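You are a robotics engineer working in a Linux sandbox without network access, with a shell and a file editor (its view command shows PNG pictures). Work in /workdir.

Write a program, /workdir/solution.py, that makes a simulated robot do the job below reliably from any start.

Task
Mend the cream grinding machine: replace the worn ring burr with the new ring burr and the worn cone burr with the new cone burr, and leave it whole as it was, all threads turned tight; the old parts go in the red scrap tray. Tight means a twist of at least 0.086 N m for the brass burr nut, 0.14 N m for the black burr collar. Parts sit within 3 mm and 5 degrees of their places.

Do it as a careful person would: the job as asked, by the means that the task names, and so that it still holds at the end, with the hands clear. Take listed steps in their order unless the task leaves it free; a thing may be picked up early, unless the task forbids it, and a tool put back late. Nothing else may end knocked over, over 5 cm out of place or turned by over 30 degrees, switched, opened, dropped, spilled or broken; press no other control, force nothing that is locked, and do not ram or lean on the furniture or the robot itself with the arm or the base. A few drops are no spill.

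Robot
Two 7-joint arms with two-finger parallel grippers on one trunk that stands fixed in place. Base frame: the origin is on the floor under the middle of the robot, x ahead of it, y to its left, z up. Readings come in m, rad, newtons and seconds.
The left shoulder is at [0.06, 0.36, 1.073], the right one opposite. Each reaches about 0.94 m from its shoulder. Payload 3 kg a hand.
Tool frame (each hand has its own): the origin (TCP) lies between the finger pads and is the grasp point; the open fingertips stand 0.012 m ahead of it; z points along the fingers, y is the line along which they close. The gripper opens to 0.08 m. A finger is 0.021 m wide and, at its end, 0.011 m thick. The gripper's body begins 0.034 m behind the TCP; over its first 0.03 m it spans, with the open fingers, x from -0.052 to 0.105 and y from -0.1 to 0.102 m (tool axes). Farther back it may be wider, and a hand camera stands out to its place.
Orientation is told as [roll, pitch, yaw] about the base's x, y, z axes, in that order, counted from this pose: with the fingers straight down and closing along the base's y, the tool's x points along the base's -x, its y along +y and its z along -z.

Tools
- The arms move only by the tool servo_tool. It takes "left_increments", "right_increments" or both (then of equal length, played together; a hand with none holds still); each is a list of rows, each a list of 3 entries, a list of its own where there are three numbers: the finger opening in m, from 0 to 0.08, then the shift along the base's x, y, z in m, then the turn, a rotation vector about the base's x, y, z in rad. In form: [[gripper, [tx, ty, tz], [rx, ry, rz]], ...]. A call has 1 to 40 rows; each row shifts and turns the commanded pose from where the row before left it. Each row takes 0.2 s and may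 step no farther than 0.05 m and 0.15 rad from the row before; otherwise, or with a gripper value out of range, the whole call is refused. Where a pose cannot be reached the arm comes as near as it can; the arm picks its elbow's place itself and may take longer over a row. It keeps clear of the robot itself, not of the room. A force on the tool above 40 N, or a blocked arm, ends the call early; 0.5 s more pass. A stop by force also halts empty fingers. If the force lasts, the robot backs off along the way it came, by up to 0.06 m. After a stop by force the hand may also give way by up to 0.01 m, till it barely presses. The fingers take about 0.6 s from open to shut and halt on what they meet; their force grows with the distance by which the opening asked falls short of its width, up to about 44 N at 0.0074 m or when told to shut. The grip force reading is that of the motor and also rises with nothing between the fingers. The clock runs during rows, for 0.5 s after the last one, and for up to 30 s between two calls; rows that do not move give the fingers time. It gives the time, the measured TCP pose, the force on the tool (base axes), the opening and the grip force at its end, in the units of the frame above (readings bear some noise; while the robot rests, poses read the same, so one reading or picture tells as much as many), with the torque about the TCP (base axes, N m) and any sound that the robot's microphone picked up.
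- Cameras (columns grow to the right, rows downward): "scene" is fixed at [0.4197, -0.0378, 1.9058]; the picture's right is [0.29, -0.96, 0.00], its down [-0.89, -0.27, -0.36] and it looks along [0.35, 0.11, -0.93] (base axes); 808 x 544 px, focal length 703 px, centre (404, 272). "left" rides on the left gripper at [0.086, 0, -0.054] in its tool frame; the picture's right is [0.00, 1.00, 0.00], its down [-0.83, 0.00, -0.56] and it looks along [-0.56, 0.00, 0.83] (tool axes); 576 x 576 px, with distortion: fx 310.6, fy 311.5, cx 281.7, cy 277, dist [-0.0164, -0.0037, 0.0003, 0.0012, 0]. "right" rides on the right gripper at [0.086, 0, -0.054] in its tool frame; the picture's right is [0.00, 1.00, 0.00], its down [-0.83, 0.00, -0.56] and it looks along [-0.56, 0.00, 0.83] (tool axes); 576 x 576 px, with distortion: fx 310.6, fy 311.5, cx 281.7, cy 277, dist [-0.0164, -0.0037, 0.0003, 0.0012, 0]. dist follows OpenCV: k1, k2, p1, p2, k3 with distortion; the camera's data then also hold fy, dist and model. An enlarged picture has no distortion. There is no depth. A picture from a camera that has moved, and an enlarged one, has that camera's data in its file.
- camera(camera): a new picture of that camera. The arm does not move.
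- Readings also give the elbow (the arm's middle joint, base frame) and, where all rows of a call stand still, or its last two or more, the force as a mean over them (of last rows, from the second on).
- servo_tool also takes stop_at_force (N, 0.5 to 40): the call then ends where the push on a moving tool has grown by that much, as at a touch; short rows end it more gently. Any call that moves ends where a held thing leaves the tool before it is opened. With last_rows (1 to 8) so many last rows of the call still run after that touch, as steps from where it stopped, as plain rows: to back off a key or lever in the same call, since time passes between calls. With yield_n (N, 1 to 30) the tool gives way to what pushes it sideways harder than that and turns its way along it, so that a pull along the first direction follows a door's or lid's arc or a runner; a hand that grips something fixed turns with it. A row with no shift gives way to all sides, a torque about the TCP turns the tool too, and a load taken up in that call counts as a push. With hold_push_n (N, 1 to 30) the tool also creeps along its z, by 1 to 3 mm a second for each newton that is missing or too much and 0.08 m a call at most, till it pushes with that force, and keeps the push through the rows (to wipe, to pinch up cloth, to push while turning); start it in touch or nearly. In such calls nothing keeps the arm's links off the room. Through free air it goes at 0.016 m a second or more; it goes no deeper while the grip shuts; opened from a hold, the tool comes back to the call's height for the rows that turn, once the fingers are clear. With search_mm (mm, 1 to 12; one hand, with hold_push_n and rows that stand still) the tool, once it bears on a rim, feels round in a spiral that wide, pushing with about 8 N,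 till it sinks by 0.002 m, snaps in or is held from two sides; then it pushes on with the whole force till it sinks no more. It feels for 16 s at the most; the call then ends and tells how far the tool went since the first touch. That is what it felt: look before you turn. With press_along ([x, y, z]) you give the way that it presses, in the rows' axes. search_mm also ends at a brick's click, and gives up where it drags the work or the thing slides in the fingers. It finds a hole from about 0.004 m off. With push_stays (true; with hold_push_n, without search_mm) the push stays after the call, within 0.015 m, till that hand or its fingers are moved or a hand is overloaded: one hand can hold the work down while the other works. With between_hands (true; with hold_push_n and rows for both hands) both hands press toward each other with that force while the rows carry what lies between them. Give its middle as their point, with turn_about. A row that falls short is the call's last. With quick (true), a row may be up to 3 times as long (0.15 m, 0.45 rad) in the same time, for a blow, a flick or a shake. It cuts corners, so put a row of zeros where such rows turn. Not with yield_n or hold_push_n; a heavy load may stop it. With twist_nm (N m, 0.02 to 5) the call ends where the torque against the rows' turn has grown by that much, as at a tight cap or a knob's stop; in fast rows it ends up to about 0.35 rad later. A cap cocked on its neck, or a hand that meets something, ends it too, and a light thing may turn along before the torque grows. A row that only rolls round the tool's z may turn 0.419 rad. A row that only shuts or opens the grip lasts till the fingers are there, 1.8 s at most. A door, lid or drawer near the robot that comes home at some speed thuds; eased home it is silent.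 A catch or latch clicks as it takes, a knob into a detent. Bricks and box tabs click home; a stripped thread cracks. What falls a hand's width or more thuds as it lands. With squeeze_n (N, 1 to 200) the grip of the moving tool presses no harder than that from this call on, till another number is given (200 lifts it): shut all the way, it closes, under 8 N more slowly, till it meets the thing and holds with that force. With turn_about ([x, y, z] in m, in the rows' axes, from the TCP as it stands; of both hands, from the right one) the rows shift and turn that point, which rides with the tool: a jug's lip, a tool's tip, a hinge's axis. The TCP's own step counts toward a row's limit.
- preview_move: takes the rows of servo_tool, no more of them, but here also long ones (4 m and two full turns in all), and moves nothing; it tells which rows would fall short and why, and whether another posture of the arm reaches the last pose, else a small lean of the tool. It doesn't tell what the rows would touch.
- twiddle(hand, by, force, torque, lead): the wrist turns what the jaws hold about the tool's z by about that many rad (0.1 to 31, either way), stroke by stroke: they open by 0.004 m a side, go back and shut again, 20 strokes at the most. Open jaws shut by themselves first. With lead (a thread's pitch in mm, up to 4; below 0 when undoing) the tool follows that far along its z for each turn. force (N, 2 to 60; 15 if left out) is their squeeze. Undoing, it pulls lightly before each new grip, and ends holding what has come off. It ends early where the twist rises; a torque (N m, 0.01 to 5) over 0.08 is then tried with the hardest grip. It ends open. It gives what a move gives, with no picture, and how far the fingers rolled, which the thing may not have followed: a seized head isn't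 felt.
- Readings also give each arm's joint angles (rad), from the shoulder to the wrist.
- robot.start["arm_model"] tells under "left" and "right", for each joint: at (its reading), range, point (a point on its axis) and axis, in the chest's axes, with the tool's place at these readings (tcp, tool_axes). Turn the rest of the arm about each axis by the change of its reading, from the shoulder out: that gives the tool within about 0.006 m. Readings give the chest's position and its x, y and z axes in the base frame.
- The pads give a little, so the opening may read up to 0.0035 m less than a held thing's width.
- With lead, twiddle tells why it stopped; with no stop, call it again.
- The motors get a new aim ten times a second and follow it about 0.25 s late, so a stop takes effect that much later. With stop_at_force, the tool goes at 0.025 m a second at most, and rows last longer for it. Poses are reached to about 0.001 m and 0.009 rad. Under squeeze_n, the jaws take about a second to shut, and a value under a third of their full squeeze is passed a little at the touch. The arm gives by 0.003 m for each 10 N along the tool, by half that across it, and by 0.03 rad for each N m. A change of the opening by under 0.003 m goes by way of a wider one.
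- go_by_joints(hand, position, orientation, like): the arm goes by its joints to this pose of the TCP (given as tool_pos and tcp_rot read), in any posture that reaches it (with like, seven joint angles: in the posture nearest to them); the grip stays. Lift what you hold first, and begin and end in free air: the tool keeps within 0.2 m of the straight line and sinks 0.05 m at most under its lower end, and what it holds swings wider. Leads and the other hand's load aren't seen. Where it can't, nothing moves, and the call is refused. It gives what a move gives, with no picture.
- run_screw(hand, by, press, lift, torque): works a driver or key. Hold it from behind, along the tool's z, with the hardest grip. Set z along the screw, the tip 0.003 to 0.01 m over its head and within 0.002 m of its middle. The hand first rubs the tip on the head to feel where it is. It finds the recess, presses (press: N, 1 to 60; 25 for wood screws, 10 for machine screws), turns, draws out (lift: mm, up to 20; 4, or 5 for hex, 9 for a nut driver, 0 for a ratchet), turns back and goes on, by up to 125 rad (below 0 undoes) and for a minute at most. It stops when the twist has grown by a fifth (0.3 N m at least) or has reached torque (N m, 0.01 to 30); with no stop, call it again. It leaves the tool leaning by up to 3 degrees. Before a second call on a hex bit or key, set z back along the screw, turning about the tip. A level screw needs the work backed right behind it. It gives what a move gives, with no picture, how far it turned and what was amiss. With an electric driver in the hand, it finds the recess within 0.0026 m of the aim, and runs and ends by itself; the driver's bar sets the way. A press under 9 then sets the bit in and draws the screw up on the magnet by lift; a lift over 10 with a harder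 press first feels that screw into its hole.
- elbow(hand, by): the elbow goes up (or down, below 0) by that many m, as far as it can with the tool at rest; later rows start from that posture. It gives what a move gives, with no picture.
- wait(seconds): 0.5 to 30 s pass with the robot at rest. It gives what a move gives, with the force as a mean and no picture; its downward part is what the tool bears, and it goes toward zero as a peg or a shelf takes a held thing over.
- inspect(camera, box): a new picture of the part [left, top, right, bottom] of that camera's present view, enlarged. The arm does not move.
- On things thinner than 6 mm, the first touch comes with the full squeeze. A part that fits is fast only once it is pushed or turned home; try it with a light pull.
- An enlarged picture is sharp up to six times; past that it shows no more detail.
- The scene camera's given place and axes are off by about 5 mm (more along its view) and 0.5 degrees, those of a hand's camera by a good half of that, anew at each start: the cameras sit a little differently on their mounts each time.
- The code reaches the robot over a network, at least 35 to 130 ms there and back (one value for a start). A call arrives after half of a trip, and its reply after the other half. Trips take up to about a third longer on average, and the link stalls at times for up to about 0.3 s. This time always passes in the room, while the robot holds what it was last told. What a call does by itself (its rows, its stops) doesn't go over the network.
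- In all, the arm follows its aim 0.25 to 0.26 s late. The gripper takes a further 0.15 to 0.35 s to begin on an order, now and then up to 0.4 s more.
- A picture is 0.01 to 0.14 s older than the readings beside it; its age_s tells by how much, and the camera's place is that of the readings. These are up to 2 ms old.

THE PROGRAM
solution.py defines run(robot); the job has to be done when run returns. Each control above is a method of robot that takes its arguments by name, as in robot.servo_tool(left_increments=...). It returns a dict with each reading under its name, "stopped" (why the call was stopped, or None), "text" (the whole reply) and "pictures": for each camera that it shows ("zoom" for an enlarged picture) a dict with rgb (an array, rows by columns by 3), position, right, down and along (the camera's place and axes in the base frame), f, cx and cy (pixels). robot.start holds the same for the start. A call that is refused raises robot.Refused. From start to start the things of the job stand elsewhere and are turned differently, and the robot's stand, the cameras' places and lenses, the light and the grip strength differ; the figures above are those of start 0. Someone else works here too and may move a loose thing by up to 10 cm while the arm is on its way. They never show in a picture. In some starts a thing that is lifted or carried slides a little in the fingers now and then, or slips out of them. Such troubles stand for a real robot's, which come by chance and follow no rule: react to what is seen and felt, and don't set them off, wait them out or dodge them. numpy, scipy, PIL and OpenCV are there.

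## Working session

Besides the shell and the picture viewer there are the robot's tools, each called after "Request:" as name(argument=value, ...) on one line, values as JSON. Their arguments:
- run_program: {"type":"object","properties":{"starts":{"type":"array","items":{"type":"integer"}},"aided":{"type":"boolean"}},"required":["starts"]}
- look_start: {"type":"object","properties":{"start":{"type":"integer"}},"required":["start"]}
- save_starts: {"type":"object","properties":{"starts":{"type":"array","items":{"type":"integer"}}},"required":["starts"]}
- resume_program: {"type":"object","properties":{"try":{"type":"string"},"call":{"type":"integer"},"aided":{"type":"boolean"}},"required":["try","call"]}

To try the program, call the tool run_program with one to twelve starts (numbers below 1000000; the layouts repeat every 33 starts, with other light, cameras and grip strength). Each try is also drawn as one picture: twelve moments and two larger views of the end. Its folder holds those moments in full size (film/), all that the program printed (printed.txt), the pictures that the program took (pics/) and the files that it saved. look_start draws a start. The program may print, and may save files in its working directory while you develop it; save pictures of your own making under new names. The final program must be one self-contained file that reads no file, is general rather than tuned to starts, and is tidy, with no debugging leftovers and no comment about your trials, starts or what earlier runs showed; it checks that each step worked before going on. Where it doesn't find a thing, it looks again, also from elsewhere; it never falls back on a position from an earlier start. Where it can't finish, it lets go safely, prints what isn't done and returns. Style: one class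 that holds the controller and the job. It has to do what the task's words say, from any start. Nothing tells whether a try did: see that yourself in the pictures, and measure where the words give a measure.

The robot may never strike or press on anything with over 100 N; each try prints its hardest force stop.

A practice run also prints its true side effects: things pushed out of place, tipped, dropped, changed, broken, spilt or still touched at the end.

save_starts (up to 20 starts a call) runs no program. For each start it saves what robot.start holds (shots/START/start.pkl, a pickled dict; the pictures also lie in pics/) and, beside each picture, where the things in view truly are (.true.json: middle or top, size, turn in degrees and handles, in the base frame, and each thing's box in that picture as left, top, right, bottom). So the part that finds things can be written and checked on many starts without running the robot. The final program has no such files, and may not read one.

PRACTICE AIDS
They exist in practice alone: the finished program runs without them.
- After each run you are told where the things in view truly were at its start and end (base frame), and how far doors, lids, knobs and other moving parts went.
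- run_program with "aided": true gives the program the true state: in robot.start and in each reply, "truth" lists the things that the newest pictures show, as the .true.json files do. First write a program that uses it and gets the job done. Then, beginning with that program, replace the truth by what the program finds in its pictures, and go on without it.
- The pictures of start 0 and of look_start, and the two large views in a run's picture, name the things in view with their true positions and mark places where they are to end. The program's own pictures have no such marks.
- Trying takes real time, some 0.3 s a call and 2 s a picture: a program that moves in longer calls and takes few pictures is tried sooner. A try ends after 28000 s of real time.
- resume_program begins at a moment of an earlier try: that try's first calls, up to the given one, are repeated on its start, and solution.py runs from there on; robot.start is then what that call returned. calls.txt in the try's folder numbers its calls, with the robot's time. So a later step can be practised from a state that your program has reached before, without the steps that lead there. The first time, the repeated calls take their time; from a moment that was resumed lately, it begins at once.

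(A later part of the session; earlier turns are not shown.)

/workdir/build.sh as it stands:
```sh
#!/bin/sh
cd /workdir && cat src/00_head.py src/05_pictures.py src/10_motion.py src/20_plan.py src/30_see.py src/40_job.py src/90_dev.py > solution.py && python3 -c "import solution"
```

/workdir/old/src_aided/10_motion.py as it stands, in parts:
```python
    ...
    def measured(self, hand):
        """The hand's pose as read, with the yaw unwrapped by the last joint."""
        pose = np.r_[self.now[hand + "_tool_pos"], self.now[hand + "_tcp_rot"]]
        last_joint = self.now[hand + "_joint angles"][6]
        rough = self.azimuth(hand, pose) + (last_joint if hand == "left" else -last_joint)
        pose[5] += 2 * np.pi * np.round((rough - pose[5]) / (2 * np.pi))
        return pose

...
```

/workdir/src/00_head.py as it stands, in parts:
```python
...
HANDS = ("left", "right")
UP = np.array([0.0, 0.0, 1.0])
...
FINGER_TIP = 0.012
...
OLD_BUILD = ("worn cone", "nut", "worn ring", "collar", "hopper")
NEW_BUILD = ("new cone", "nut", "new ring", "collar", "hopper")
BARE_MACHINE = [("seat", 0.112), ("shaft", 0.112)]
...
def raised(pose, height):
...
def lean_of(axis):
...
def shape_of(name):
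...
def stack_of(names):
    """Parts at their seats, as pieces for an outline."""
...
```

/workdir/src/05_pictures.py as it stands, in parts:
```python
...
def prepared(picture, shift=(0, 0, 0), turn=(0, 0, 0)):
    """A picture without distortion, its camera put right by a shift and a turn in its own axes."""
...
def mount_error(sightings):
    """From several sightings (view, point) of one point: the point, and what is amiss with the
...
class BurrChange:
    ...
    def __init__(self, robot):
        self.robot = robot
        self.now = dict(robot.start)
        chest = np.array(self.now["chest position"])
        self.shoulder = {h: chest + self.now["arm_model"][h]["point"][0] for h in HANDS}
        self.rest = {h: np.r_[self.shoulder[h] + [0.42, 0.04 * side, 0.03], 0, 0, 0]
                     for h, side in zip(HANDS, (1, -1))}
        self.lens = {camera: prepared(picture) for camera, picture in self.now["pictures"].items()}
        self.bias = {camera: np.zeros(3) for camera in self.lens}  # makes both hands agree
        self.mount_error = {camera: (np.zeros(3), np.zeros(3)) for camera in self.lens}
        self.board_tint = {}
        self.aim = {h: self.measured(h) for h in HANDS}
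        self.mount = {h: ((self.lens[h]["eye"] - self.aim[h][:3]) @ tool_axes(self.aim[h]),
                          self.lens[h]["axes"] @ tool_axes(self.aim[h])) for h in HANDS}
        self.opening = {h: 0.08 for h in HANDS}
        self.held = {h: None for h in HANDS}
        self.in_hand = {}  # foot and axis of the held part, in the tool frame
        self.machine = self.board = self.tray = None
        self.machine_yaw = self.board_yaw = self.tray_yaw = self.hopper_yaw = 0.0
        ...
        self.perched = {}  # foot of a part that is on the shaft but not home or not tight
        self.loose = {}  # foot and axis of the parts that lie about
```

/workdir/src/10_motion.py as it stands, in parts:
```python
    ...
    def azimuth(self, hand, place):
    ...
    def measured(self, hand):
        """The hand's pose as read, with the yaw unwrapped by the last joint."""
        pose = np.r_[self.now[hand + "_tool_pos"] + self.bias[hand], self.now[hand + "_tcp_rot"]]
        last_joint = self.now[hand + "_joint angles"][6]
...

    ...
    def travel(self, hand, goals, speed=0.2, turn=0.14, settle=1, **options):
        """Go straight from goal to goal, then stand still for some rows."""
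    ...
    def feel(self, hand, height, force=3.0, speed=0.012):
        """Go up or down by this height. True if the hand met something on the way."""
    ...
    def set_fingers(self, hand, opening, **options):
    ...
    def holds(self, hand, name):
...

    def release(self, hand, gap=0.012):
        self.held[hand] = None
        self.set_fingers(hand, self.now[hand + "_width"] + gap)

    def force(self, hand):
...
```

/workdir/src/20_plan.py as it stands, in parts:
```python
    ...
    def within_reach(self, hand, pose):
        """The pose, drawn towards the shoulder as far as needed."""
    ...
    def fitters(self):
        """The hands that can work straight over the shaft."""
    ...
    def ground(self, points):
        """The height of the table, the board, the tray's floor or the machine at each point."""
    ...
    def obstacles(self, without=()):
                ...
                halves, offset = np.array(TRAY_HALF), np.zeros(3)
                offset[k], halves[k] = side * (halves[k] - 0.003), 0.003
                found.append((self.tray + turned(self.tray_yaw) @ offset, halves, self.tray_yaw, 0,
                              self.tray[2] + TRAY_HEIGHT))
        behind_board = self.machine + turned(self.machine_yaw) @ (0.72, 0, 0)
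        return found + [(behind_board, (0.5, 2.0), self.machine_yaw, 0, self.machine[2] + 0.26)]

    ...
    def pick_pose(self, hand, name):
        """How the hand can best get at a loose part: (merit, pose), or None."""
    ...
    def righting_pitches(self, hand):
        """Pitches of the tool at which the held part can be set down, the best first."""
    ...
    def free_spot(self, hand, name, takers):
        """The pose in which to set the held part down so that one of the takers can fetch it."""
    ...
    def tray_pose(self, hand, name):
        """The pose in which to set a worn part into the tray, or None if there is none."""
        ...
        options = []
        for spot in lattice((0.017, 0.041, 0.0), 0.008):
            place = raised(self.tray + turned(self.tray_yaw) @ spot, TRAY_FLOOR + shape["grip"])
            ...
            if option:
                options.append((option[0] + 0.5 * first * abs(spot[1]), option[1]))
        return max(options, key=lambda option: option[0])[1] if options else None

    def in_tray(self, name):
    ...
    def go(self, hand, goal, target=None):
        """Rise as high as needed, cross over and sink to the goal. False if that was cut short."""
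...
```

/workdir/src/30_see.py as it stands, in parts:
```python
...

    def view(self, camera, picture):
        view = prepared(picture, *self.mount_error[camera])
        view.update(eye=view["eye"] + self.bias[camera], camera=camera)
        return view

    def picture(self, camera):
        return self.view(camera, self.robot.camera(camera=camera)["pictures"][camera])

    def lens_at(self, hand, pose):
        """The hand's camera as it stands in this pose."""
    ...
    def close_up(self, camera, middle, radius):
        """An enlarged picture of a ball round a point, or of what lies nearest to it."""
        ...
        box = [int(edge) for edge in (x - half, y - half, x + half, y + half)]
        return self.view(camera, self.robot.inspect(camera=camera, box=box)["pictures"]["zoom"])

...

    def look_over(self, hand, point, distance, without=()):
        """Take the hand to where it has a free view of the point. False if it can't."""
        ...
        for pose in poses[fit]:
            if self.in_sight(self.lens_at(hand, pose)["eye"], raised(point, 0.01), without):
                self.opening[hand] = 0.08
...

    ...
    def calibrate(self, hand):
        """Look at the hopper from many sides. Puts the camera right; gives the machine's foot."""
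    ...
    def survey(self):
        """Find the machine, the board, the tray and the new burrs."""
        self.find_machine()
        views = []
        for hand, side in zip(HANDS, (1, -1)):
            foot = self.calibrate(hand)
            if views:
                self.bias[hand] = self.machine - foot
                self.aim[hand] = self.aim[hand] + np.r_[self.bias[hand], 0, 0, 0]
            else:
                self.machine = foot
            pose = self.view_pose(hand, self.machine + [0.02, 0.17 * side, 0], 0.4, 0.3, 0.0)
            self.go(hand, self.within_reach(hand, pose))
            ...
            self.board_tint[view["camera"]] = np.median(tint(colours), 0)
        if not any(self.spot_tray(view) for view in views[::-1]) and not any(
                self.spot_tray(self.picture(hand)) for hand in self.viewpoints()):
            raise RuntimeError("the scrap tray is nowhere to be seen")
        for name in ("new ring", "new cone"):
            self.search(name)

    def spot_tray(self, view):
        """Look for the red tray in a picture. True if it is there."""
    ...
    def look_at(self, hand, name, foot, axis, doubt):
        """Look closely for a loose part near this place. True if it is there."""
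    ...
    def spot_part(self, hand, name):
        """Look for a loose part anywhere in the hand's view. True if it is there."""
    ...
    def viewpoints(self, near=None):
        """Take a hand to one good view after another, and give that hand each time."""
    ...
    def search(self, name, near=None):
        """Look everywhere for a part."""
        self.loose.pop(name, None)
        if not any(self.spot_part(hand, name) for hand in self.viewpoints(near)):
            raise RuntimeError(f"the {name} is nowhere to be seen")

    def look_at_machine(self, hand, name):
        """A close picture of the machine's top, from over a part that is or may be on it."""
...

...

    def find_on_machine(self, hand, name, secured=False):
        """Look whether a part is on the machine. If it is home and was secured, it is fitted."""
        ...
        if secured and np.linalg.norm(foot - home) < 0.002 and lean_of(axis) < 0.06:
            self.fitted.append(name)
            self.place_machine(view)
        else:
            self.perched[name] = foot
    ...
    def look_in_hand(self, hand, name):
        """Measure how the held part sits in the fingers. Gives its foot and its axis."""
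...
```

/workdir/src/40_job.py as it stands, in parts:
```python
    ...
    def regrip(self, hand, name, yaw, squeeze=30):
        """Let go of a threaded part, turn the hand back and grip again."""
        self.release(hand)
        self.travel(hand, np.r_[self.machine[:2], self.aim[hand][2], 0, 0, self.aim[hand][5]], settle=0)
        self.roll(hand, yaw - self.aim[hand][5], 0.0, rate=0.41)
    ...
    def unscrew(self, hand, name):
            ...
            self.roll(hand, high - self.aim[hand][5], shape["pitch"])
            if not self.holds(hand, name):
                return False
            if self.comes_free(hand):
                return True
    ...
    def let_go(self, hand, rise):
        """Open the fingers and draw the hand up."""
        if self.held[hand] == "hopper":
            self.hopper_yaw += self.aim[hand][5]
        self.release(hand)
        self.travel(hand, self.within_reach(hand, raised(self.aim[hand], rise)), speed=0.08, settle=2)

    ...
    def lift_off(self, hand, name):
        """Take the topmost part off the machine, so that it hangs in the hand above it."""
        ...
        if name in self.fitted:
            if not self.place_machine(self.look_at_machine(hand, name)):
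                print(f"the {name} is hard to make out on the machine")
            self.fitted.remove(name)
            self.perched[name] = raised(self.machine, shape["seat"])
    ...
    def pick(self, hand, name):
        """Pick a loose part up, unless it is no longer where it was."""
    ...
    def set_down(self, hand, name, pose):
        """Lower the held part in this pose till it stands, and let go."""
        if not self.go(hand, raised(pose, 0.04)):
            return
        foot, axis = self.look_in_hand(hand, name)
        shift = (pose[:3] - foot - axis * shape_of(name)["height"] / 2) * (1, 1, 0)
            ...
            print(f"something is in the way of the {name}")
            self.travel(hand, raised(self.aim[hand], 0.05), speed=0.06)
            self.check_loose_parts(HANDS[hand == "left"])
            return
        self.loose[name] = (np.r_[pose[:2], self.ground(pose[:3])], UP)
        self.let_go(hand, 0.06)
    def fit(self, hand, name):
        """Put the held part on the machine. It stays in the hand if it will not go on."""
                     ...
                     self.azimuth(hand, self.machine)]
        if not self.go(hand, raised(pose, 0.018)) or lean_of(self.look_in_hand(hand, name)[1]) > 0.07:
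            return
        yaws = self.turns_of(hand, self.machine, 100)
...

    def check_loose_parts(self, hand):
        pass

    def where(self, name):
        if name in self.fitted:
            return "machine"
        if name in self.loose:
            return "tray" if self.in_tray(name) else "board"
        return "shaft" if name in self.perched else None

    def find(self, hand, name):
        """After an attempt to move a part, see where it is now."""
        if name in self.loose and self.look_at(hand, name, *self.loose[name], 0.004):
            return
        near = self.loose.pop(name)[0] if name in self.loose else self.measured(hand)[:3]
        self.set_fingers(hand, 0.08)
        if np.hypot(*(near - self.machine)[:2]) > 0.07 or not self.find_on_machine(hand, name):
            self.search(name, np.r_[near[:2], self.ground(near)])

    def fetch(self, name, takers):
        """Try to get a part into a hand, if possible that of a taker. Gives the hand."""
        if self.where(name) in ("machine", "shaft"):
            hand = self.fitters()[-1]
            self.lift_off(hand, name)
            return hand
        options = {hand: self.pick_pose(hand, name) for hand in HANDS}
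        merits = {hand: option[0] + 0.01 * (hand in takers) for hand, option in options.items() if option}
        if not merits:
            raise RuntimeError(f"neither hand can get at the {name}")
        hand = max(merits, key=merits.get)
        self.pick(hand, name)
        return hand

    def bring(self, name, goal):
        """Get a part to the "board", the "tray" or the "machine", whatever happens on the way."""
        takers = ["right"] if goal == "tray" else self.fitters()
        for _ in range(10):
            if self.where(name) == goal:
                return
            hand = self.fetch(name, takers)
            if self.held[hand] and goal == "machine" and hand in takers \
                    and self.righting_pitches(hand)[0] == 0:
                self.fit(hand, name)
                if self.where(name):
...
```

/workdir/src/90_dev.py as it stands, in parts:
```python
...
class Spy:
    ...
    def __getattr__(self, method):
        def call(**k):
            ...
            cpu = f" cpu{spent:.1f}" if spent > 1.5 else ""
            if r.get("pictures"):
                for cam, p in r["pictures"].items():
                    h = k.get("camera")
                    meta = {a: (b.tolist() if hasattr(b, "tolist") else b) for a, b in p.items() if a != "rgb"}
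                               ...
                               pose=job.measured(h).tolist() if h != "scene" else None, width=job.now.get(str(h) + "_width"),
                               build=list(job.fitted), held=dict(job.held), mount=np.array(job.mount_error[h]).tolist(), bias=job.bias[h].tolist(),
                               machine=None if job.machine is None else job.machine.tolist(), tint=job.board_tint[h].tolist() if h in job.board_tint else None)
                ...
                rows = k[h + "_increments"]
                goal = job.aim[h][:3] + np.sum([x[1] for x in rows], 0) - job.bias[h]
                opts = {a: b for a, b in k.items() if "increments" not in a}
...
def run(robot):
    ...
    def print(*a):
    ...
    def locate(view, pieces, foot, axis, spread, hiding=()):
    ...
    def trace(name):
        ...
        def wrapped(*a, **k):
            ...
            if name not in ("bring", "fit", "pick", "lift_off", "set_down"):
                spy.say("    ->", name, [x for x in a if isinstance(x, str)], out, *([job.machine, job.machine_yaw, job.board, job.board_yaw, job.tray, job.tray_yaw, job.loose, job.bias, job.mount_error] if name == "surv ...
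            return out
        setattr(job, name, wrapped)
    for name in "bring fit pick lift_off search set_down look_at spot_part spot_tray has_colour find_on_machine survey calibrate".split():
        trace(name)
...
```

```bash
cd /workdir && python3 - <<'EOF'
import re
def sub(f,a,b,n=1):
    s=open(f).read(); assert s.count(a)>=1,(f,a); 
    if n==1: assert s.count(a)==1,(f,a,s.count(a))
    open(f,'w').write(s.replace(a,b))
f='src/05_pictures.py'
sub(f,'''        self.bias = {camera: np.zeros(3) for camera in self.lens}  # makes both hands agree
''','')
sub(f,'''        self.loose = {}  # foot and axis of the parts that lie about
''','''        self.loose = {}  # foot and axis of the parts that lie about
        self.blocked = []  # points at which something unforeseen was felt
''')
sub('src/10_motion.py','self.now[hand + "_tool_pos"] + self.bias[hand], ','self.now[hand + "_tool_pos"], ')
sub('src/10_motion.py','''    def release(self, hand, gap=0.012):
        self.held[hand] = None
        self.set_fingers(hand, self.now[hand + "_width"] + gap)
''','''    def release(self, hand):
        if self.held[hand] == "hopper":
            self.hopper_yaw += self.aim[hand][5]
        self.held[hand] = None
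        self.set_fingers(hand, self.now[hand + "_width"] + 0.012)
''')
f='src/20_plan.py'
sub(f,'offset[k], halves[k] = side * (halves[k] - 0.003), 0.003','offset[k], halves[k] = side * (halves[k] - 0.002), 0.002')
sub(f,'''        behind_board = self.machine''','''        found += [(point, (0, 0), 0, 0.035, point[2]) for point in self.blocked]
        behind_board = self.machine''')
sub(f,'option[0] + 0.5 * first * abs(spot[1])','option[0] + first * abs(spot[1])')
f='src/30_see.py'
sub(f,'''    def view(self, camera, picture):
        view = prepared(picture, *self.mount_error[camera])
        view.update(eye=view["eye"] + self.bias[camera], camera=camera)
        return view

    def picture(self, camera):
        return self.view(camera, self.robot.camera(camera=camera)["pictures"][camera])
''','''    def view(self, camera, reply):
        """The picture in a reply. A hand's camera is placed by the reading of that hand."""
        self.now.update(reply)
        picture = dict(reply["pictures"].get("zoom") or reply["pictures"][camera])
        if camera in HANDS:
            picture["position"] = self.lens_at(camera, self.measured(camera))["eye"]
        return dict(prepared(picture, *self.mount_error[camera]), camera=camera)

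    def picture(self, camera):
        return self.view(camera, self.robot.camera(camera=camera))
''')
sub(f,'self.robot.inspect(camera=camera, box=box)["pictures"]["zoom"])','self.robot.inspect(camera=camera, box=box))')
sub(f,'''    def look_over(self, hand, point, distance, without=()):''','''    def look_over(self, hand, point, distance):''')
sub(f,'raised(point, 0.01), without):','raised(point, 0.03)):')
sub(f,'''        views = []
        for hand, side in zip(HANDS, (1, -1)):
            foot = self.calibrate(hand)
            if views:
                self.bias[hand] = self.machine - foot
                self.aim[hand] = self.aim[hand] + np.r_[self.bias[hand], 0, 0, 0]
            else:
                self.machine = foot
''','''        feet, views = [], []
        for hand, side in zip(HANDS, (1, -1)):
            feet.append(self.calibrate(hand))
            self.machine = np.mean(feet, 0)
''')
sub(f,'''        if not any(self.spot_tray(view) for view in views[::-1]) and not any(
                self.spot_tray(self.picture(hand)) for hand in self.viewpoints()):
            raise RuntimeError("the scrap tray is nowhere to be seen")
        for name in ("new ring", "new cone"):
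            self.search(name)
''','''        if not any(self.spot_tray(view) for view in views[::-1]):
            self.take_stock()
        for name in ("new ring", "new cone"):
            self.search(name)

    def take_stock(self):
        """See anew where the tray and the loose parts are."""
        if not any(self.spot_tray(self.picture(hand)) for hand in self.viewpoints(self.tray)):
            raise RuntimeError("the scrap tray is nowhere to be seen")
        for name, (foot, _) in list(self.loose.items()):
            self.search(name, foot)
        self.blocked = []
''')
sub(f,'''        """Look everywhere for a part."""
        self.loose.pop(name, None)
        if not any(self.spot_part(hand, name) for hand in self.viewpoints(near)):
            raise RuntimeError(f"the {name} is nowhere to be seen")
''','''        """Look everywhere for a part, first where it was last."""
        last = self.loose.pop(name, None)
        for hand in self.viewpoints(near):
            if (last and self.look_at(hand, name, *last, 0.004)) or self.spot_part(hand, name):
                return
            last = None
        raise RuntimeError(f"the {name} is nowhere to be seen")
''')
s=open(f).read()
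a=s.index('    def look_at_machine'); b=s.index('    def find_on_machine')
s=s[:a]+'''    def look_at_machine(self, hand, name, doubt=0.0015, aside=0.0):
        """A close picture of the machine's top, from over a part that is or may be on it."""
        shape = shape_of(name)
        top = shape["seat"] + shape["height"]
        pose = np.r_[raised(self.machine, max(top, 0.15) + 0.035 + 4 * doubt), 0, 0,
                     self.azimuth(hand, self.machine) + aside]
        self.set_fingers(hand, 0.08)
        self.go(hand, self.within_reach(hand, pose))
        half = (max(top, 0.165) - 0.112) / 2
        return self.close_up(hand, raised(self.machine, 0.112 + half), half + 0.02 + 3 * doubt)

    def place_machine(self, hand):
        """Measure the machine's place anew. True if it shows the parts that it is thought to."""
        pieces = stack_of(self.fitted[3:]) or BARE_MACHINE + stack_of(self.fitted)
        for doubt, aside in ((0.0015, 0.0), (0.005, 0.8), (0.035, -0.8), (0.0015, 0.4)):
            view = self.look_at_machine(hand, (self.fitted or ["cone"])[-1], doubt, aside)
            foot, _, seen = locate(view, pieces, self.machine, UP, (doubt, 0.0003, 0.0001))
            if seen > 0.6:
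                self.machine = np.r_[foot[:2], self.machine[2]]
                if doubt < 0.01:
                    return True
        print("the machine is hard to make out")
        return False

'''+s[b:]
s=s.replace('''            self.fitted.append(name)
            self.place_machine(view)
''','''            self.fitted.append(name)
''')
open(f,'w').write(s)

f='src/40_job.py'
sub(f,'''        if self.held[hand] == "hopper":
            self.hopper_yaw += self.aim[hand][5]
        self.release(hand)
''','''        self.release(hand)
''')
sub(f,'''            if not self.place_machine(self.look_at_machine(hand, name)):
                print(f"the {name} is hard to make out on the machine")
''','''            self.place_machine(hand)
''')
sub(f,'''            self.travel(hand, raised(self.aim[hand], 0.05), speed=0.06)
            self.check_loose_parts(HANDS[hand == "left"])
            return
''','''            self.blocked.append(raised(self.aim[hand][:3], -FINGER_TIP))
            self.travel(hand, self.within_reach(hand, raised(self.aim[hand], 0.06)), speed=0.06)
            return
''')
s=open(f).read()
a=s.index('    def check_loose_parts')
s=s[:a]+'''    def where(self, name):
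        if name in self.fitted:
            return "machine"
        if name in self.perched:
            return "shaft"
        if name not in self.loose:
            return None
        if self.loose[name][0][2] > self.machine[2] + 0.09:
            return "housing"
        return "tray" if self.in_tray(name) else "board"

    def find(self, hand, name):
        """After an attempt to move a part, see where it is now."""
        if name in self.loose and self.look_at(hand, name, *self.loose[name], 0.004):
            return
        near = self.loose.pop(name)[0] if name in self.loose else self.measured(hand)[:3]
        if np.hypot(*(near - self.machine)[:2]) > 0.07 or not self.find_on_machine(hand, name):
            self.search(name, np.r_[near[:2], self.ground(near)])

    def fetch(self, name, goal, takers):
        """Try to get a part into a hand, if possible that of a taker. Gives the hand."""
        if self.where(name) in ("machine", "shaft"):
            hand = self.fitters()[-1]
            self.lift_off(hand, name)
            return hand
        options = {hand: self.pick_pose(hand, name) for hand in HANDS}
        merits = {hand: option[0] + 0.01 * (hand in takers)
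                  for hand, option in options.items() if option}
        if not merits:
            raise RuntimeError(f"neither hand can get at the {name}")
        hand = max(merits, key=merits.get)
        if goal == "machine" and hand in takers:
            self.place_machine(hand)
        self.pick(hand, name)
        return hand

    def put_down(self, hand, takers, scrap=False):
        """Set the held part into the tray if it is scrap and can be, or else on the board."""
        name = self.held[hand]
        for _ in range(4):
            if not self.holds(hand, name):
                print(f"the {name} slipped out of the {hand} hand")
                self.release(hand)
                return
            pose = self.tray_pose(hand, name) if scrap else None
            pose = self.free_spot(hand, name, takers) if pose is None else pose
            if pose is not None and self.set_down(hand, name, pose):
                return
        raise RuntimeError(f"there is no room to set the {name} down")

    def bring(self, name, goal):
        """Get a part to the "board", the "tray" or the "machine", whatever happens on the way."""
        takers = ["right"] if goal == "tray" else self.fitters()
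        for _ in range(10):
            if self.where(name) == goal:
                return
            hand = self.fetch(name, goal, takers)
            if self.held[hand] and goal == "machine" and hand in takers:
                self.fit(hand, name)
                if self.where(name):
                    continue
            if self.held[hand]:
                self.put_down(hand, takers, goal == "tray" and hand in takers)
            self.find(hand, name)
            if self.blocked:
                self.take_stock()
        if self.where(name) != goal:
            raise RuntimeError(f"the {name} did not get to the {goal}")

    def undone(self):
        goals = {"worn ring": "tray", "worn cone": "tray", **dict.fromkeys(NEW_BUILD, "machine")}
        return {name: goal for name, goal in goals.items() if self.where(name) != goal}

    def mend(self):
        self.survey()
        if not self.fitters():
            raise RuntimeError("the machine is out of reach")
        for name in reversed(OLD_BUILD):
            self.bring(name, "tray" if name.startswith("worn") else "board")
        for name in NEW_BUILD:
            self.bring(name, "machine")
        self.take_stock()
        for name, goal in self.undone().items():
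            self.bring(name, goal)

    def withdraw(self, hand):
        """Let go safely of what the hand may hold, and take it clear of the work."""
        try:
            if self.held[hand]:
                self.put_down(hand, [hand])
        except RuntimeError:
            self.feel(hand, self.machine[2] - self.aim[hand][2], speed=0.02)
        if self.opening[hand] == 0:
            self.let_go(hand, 0.06)
        self.go(hand, self.rest[hand])

    def run(self):
        try:
            self.mend()
        except (RuntimeError, self.robot.Refused) as trouble:
            print("stopped:", trouble)
        if self.machine is not None:
            for hand in sorted(HANDS, key=lambda hand: self.held[hand] is None):
                self.withdraw(hand)
        missing = [f"the {name} to the {goal}" for name, goal in self.undone().items()]
        print("not done: " + ", ".join(missing) if missing else "the machine is mended")
'''
s=s.replace('''        """Lower the held part in this pose till it stands, and let go."""
        if not self.go(hand, raised(pose, 0.04)):
            return
''','''        """Lower the held part in this pose till it stands, and let go. True if it came to that."""
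        if not self.go(hand, raised(pose, 0.04)):
            return False
''').replace('''        if not self.holds(hand, name):
            return
        if start -''','''        if not self.holds(hand, name):
            return False
        if start -''').replace('''0.06)), speed=0.06)
            return
        self.loose[name] = (np.r_[pose[:2], self.ground(pose[:3])], UP)
        self.let_go(hand, 0.06)
''','''0.06)), speed=0.06)
            return False
        self.loose[name] = (np.r_[pose[:2], self.ground(pose[:3])], UP)
        self.let_go(hand, 0.06)
        return True
''').replace('''        if not self.go(hand, raised(pose, 0.018)) or lean_of(self.look_in_hand(hand, name)[1]) > 0.07:
''','''        if self.righting_pitches(hand)[0] or not self.go(hand, raised(pose, 0.018)) \\
                or lean_of(self.look_in_hand(hand, name)[1]) > 0.07:
''')
open(f,'w').write(s)
f='src/90_dev.py'
sub(f,', bias=job.bias[h].tolist()','')
sub(f,' - job.bias[h]','')
sub(f,'job.bias, ','')
sub(f,'''            if r.get("pictures"):
''','''            if r.get("pictures"):
                job.now.update(r)
''')
sub(f,'find_on_machine survey calibrate','find_on_machine survey calibrate place_machine')
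EOF
sh build.sh && time python3 plantest.py > plan.out; cut -c1-420 plan.out
```

```text
0 [0.763 0.06 ] ['left'] 4.6s [('stage', [-0.09, -0.16, -1.41]), ('worn ring', [0.0, -0.04, 0.0, -0.15, 1.186]), ('stage', [-0.08, -0.14, 0.8]), ('worn cone', [-0.008, 0.024, 0.0, -0.15, 0.049])] 
      [('new cone', {'l': (0.022, [0.0, 0.0]), 'r': (0.01, [0.0, 0.2])}), ('new ring', {'l': (0.022, [0.0, 0.0])})]
1 [0.713 0.01 ] ['left', 'right'] 9.1s [('worn ring', [0.0, -0.04, 0.0, 0.0, 1.375]), ('worn cone', [0.0, 0.032, 0.0, 0.0, 1.468])] 
      [('new cone', {'l': (0.015, [0.0, 0.6]), 'r': (0.015, [0.0, 0.6])}), ('new ring', {'l': (0.022, [0.0, 0.0]), 'r': (-0.007, [0.3, 0.0])})]
2 [0.763 0.06 ] ['left'] 10.2s [('stage', [-0.09, -0.16, -1.41]), ('worn ring', [0.0, -0.04, 0.0, -0.15, 1.186]), ('stage', [-0.08, -0.14, 0.8]), ('worn cone', [-0.008, 0.024, 0.0, -0.15, 0.049])] 
      [('new cone', {'l': (0.022, [0.0, 0.0]), 'r': (0.004, [0.0, -0.4])}), ('new ring', {'l': (-0.003, [0.0, -0.4])})]
3 [ 0.763 -0.04 ] ['right'] 4.8s [('worn ring', [0.0, -0.04, 0.0, -0.15, 1.306]), ('worn cone', [-0.016, 0.024, 0.0, 0.0, 0.172])] 
      [('new cone', {'l': (0.022, [0.0, 0.0]), 'r': (0.004, [0.2, 0.0])}), ('new ring', {'l': (0.022, [0.0, 0.0]), 'r': (0.007, [0.0, -0.3])})]
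4 [ 0.763 -0.04 ] ['right'] 5.4s [('worn ring', [0.0, -0.04, 0.0, -0.15, 1.305]), ('worn cone', [-0.016, 0.024, 0.0, 0.0, 0.172])] 
      [('new cone', {'l': (0.022, [0.0, 0.0])}), ('over', [-0.05, 0.12], {'r': (0.014, [0.0, 0.0])}), ('new ring', {'l': (0.022, [0.0, 0.0])}), ('over', [-0.09, 0.16], {'r': (0.022, [0.0, 0.0])})]
5 [ 0.713 -0.09 ] ['left', 'right'] 12.3s [('worn ring', [0.0, -0.04, 0.0, 0.0, 1.241]), ('worn cone', [0.0, 0.024, 0.0, 0.0, 1.57])] 
      [('new cone', {'l': (0.012, [0.0, 0.0])}), ('new ring', {'l': (0.021, [0.0, 0.0])})]
6 [ 0.763 -0.04 ] ['right'] 5.6s [('worn ring', [0.0, -0.04, 0.0, -0.15, 1.305]), ('worn cone', [-0.016, 0.024, 0.0, 0.0, 0.171])] 
      [('new cone', {'l': (0.001, [0.1, -0.3])}), ('over', [-0.05, 0.12], {'r': (0.014, [0.0, 0.0])}), ('new ring', {'l': (0.022, [0.0, 0.0]), 'r': (-0.005, [0.0, 0.6])})]
7 [0.713 0.01 ] ['left', 'right'] 7.4s [('worn ring', [0.0, -0.04, 0.0, 0.0, 1.375]), ('worn cone', [0.0, 0.032, 0.0, 0.0, 1.469])] 
      [('new cone', {'l': (0.022, [0.0, 0.0]), 'r': (-0.031, [-0.3, 0.6])}), ('new ring', {'l': (0.015, [0.0, -0.1])})]
8 [0.713 0.01 ] ['left', 'right'] 7.6s [('worn ring', [0.0, -0.04, 0.0, 0.0, 1.374]), ('worn cone', [0.0, 0.032, 0.0, 0.0, 1.468])] 
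      [('new cone', {'l': (0.022, [0.0, 0.0]), 'r': (0.022, [0.0, 0.0])}), ('new ring', {'l': (0.022, [0.0, 0.0]), 'r': (0.011, [0.0, -0.2])})]
9 [ 0.763 -0.04 ] ['right'] 5.0s [('worn ring', [0.0, -0.04, 0.0, -0.15, 1.305]), ('worn cone', [-0.016, 0.024, 0.0, 0.0, 0.171])] 
      [('new cone', {'l': (0.022, [0.0, 0.0]), 'r': (0.022, [0.0, 0.0])}), ('new ring', {'l': (0.022, [0.0, 0.0]), 'r': (0.005, [0.0, -0.4])})]
10 [ 0.713 -0.04 ] ['left', 'right'] 8.4s [('worn ring', [0.0, -0.04, 0.0, 0.0, 1.308]), ('worn cone', [0.0, 0.024, 0.0, 0.0, -1.525])] 
      [('new cone', {'l': (0.022, [0.0, 0.0]), 'r': (-0.008, [0.0, 0.6])}), ('new ring', {'l': (0.022, [0.0, 0.0])})]
11 [ 0.713 -0.09 ] ['left', 'right'] 7.5s [('worn ring', [0.0, -0.04, 0.0, 0.0, 1.241]), ('worn cone', [0.0, 0.024, 0.0, 0.0, 1.57])] 
      [('new cone', {'l': (0.022, [0.0, 0.0]), 'r': (0.022, [0.0, 0.0])}), ('new ring', {'l': (0.022, [0.0, 0.0]), 'r': (0.014, [0.0, -0.1])})]
12 [0.713 0.06 ] ['left', 'right'] 6.2s [('worn ring', [0.0, 0.04, 0.0, 0.0, 1.298]), ('worn cone', [0.0, -0.024, 0.0, 0.0, 1.461])] 
      [('new cone', {'l': (0.022, [0.0, 0.0]), 'r': (0.002, [0.0, 0.4])}), ('new ring', {'l': (0.021, [0.0, 0.5]), 'r': (0.021, [0.0, 0.5])})]
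13 [ 0.763 -0.04 ] ['right'] 5.1s [('worn ring', [0.0, -0.04, 0.0, -0.15, 1.305]), ('worn cone', [-0.016, 0.024, 0.0, 0.0, 0.172])] 
      [('new cone', {'l': (0.022, [0.0, 0.0]), 'r': (0.022, [0.0, 0.0])}), ('new ring', {'l': (0.022, [0.0, 0.0]), 'r': (-0.017, [-0.2, 0.6])})]
14 [0.713 0.01 ] ['left', 'right'] 7.3s [('worn ring', [0.0, -0.04, 0.0, 0.0, 1.375]), ('worn cone', [0.0, 0.032, 0.0, 0.0, 1.468])] 
      [('new cone', {'l': (0.022, [0.0, 0.0]), 'r': (0.022, [0.0, 0.0])}), ('new ring', {'l': (0.012, [0.0, -0.2])})]
15 [0.713 0.01 ] ['left', 'right'] 14.4s [('worn ring', [0.0, -0.04, 0.0, 0.0, 1.375]), ('worn cone', [0.0, 0.032, 0.0, 0.0, 1.468])] 
      [('new cone', {'r': (-0.017, [0.1, -0.5])}), ('new ring', {'l': (0.022, [0.0, 0.0]), 'r': (0.022, [0.0, 0.0])})]
16 [0.713 0.01 ] ['left', 'right'] 7.5s [('worn ring', [0.0, -0.04, 0.0, 0.0, 1.374]), ('worn cone', [0.0, 0.032, 0.0, 0.0, 1.468])] 
      [('new cone', {'l': (0.02, [0.0, 0.0]), 'r': (0.019, [0.0, 0.0])}), ('new ring', {'l': (0.022, [0.0, 0.0]), 'r': (-0.003, [0.0, 0.6])})]
17 [0.713 0.01 ] ['left', 'right'] 8.0s [('worn ring', [0.0, -0.04, 0.0, 0.0, 1.375]), ('worn cone', [0.0, 0.032, 0.0, 0.0, 1.468])] 
      [('new cone', {'l': (0.022, [0.0, 0.0]), 'r': (0.022, [0.0, 0.0])}), ('new ring', {'l': (0.007, [0.0, -0.1])})]
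18 [0.763 0.01 ] ['left', 'right'] 6.0s [('worn ring', [0.0, -0.04, 0.0, -0.15, 1.368]), ('worn cone', [-0.016, 0.024, 0.0, 0.0, 0.234])] 
      [('new cone', {'l': (0.022, [0.0, 0.0])}), ('new ring', {'l': (0.022, [0.0, 0.0]), 'r': (0.003, [0.3, 0.0])})]
19 [0.763 0.06 ] ['left'] 3.9s [('stage', [-0.04, -0.13, 1.32]), ('worn ring', [0.0, -0.04, 0.0, -0.15, 1.186]), ('stage', [-0.04, -0.13, 1.32]), ('worn cone', [-0.008, 0.024, 0.0, -0.15, 0.049])] 
      [('new cone', {'l': (0.022, [0.0, 0.0]), 'r': (0.0, [0.0, 0.4])}), ('new ring', {'l': (0.022, [0.0, 0.0])})]
20 [ 0.713 -0.04 ] ['left', 'right'] 9.4s [('worn ring', [0.0, -0.04, 0.0, 0.0, 1.308]), ('worn cone', [0.0, 0.024, 0.0, 0.0, -1.526])] 
      [('new cone', {'l': (0.015, [0.0, -0.1])}), ('new ring', {'l': (0.022, [0.0, 0.0]), 'r': (0.007, [0.2, 0.0])})]
21 [0.713 0.01 ] ['left', 'right'] 9.5s [('worn ring', [0.0, -0.04, 0.0, 0.0, 1.374]), ('worn cone', [0.0, 0.032, 0.0, 0.0, 1.468])] 
      [('new cone', {'l': (0.013, [0.0, 0.0]), 'r': (0.012, [0.0, 0.0])}), ('new ring', {})]
22 [0.713 0.01 ] ['left', 'right'] 6.8s [('worn ring', [0.0, -0.04, 0.0, 0.0, 1.374]), ('worn cone', [0.0, 0.032, 0.0, 0.0, 1.468])] 
      [('new cone', {'l': (0.015, [0.0, -0.1])}), ('new ring', {'l': (0.022, [0.0, 0.0]), 'r': (-0.033, [-0.3, 0.6])})]
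23 [0.763 0.01 ] ['left', 'right'] 4.3s [('worn ring', [0.0, -0.04, 0.0, -0.15, 1.367]), ('worn cone', [-0.016, 0.024, 0.0, 0.0, 0.234])] 
      [('new cone', {'l': (0.022, [0.0, 0.0])}), ('new ring', {'l': (0.014, [0.0, 0.0])})]
24 [0.763 0.01 ] ['left', 'right'] 4.5s [('worn ring', [0.0, -0.04, 0.0, -0.15, 1.367]), ('worn cone', [-0.016, 0.024, 0.0, 0.0, 0.234])] 
      [('new cone', {'l': (0.022, [0.0, 0.0])}), ('new ring', {'l': (0.022, [0.0, 0.0]), 'r': (0.012, [0.0, -0.1])})]
25 [0.713 0.06 ] ['left', 'right'] 6.0s [('worn ring', [0.0, 0.04, 0.0, 0.0, 1.298]), ('worn cone', [0.0, -0.024, 0.0, 0.0, 1.461])] 
      [('new cone', {'l': (0.022, [0.0, 0.0]), 'r': (0.015, [0.0, -0.1])}), ('new ring', {'l': (0.019, [0.0, 0.0])})]
26 [0.713 0.01 ] ['left', 'right'] 10.1s [('worn ring', [0.0, -0.04, 0.0, 0.0, 1.374]), ('worn cone', [0.0, 0.032, 0.0, 0.0, 1.468])] 
      [('new cone', {'l': (0.022, [0.0, 0.0])}), ('new ring', {'l': (0.013, [0.0, 0.0])})]
27 [0.713 0.01 ] ['left', 'right'] 11.8s [('worn ring', [0.0, -0.04, 0.0, 0.0, 1.374]), ('worn cone', [0.0, 0.032, 0.0, 0.0, 1.468])] 
      [('new cone', {'l': (0.003, [0.0, -0.2]), 'r': (-0.002, [0.0, -0.3])}), ('new ring', {'l': (0.022, [0.0, 0.0]), 'r': (0.009, [0.0, -0.3])})]
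28 [0.713 0.01 ] ['left', 'right'] 9.0s [('worn ring', [0.0, -0.04, 0.0, 0.0, 1.375]), ('worn cone', [0.0, 0.032, 0.0, 0.0, 1.468])] 
      [('new cone', {'l': (0.022, [0.0, 0.0]), 'r': (0.022, [0.0, 0.0])}), ('new ring', {'l': (0.014, [0.0, 0.0])})]
29 [0.713 0.01 ] ['left', 'right'] 9.2s [('worn ring', [0.0, -0.04, 0.0, 0.0, 1.374]), ('worn cone', [0.0, 0.032, 0.0, 0.0, 1.468])] 
      [('new cone', {'l': (0.022, [0.0, 0.0]), 'r': (0.022, [0.0, 0.0])}), ('new ring', {'l': (0.022, [0.0, 0.0])})]
30 [ 0.763 -0.04 ] ['right'] 6.0s [('worn ring', [0.0, -0.04, 0.0, -0.15, 1.305]), ('worn cone', [-0.016, 0.024, 0.0, 0.0, 0.171])] 
      [('new cone', {'l': (0.022, [0.0, 0.0])}), ('over', [-0.05, 0.12], {'r': (0.014, [0.0, 0.0])}), ('new ring', {'l': (0.007, [0.0, -0.3])}), ('over', [-0.09, 0.16], {'r': (0.022, [0.0, 0.0])})]
31 [0.713 0.06 ] ['left', 'right'] 5.8s [('worn ring', [0.0, 0.04, 0.0, 0.0, 1.298]), ('worn cone', [0.0, -0.024, 0.0, 0.0, 1.46])] 
      [('new cone', {'l': (0.022, [0.0, 0.0]), 'r': (0.004, [0.0, -0.4])}), ('new ring', {'l': (0.022, [0.0, 0.0])})]
32 [ 0.763 -0.04 ] ['right'] 9.4s [('worn ring', [0.0, -0.04, 0.0, -0.15, 1.305]), ('worn cone', [-0.016, 0.024, 0.0, 0.0, 0.171])] 
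      [('new cone', {'l': (-0.002, [0.0, -0.2])}), ('over', [-0.05, 0.12], {'r': (0.014, [0.0, 0.0])}), ('new ring', {'l': (0.022, [0.0, 0.0])}), ('over', [-0.09, 0.16], {'r': (0.022, [0.0, 0.0])})]
real	4m9.060s
user	4m5.874s
sys	0m0.777s
```

```bash
cd /workdir && sed -i 's/lattice((0.017, 0.041, 0.0), 0.008)/lattice((0.019, 0.037, 0.0), 0.009)/' src/20_plan.py && sh build.sh && python3 plantest.py 0 3 18 | cut -c1-300
```

```text
0 [0.763 0.06 ] ['left'] 2.9s [('stage', [-0.09, -0.16, -1.41]), ('worn ring', [0.0, -0.036, 0.0, -0.15, 1.191]), ('stage', [-0.08, -0.14, 0.8]), ('worn cone', [-0.009, 0.027, 0.0, -0.15, 0.053])] 
      [('new cone', {'l': (0.022, [0.0, 0.0]), 'r': (0.01, [0.0, 0.2])}), ('new ring', {'l': (0.022, [0.0, 0.0])})]
3 [ 0.763 -0.04 ] ['right'] 4.8s [('worn ring', [0.0, -0.036, 0.0, -0.15, 1.067]), ('worn cone', [-0.018, 0.027, 0.0, 0.0, -0.067])] 
      [('new cone', {'l': (0.022, [0.0, 0.0]), 'r': (0.004, [0.2, 0.0])}), ('new ring', {'l': (0.022, [0.0, 0.0]), 'r': (0.007, [0.0, -0.3])})]
18 [0.763 0.01 ] ['left', 'right'] 3.9s [('worn ring', [0.0, -0.036, 0.0, -0.15, 1.129]), ('worn cone', [-0.018, 0.027, 0.0, 0.0, -0.005])] 
      [('new cone', {'l': (0.022, [0.0, 0.0])}), ('new ring', {'l': (0.022, [0.0, 0.0]), 'r': (0.003, [0.3, 0.0])})]
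```

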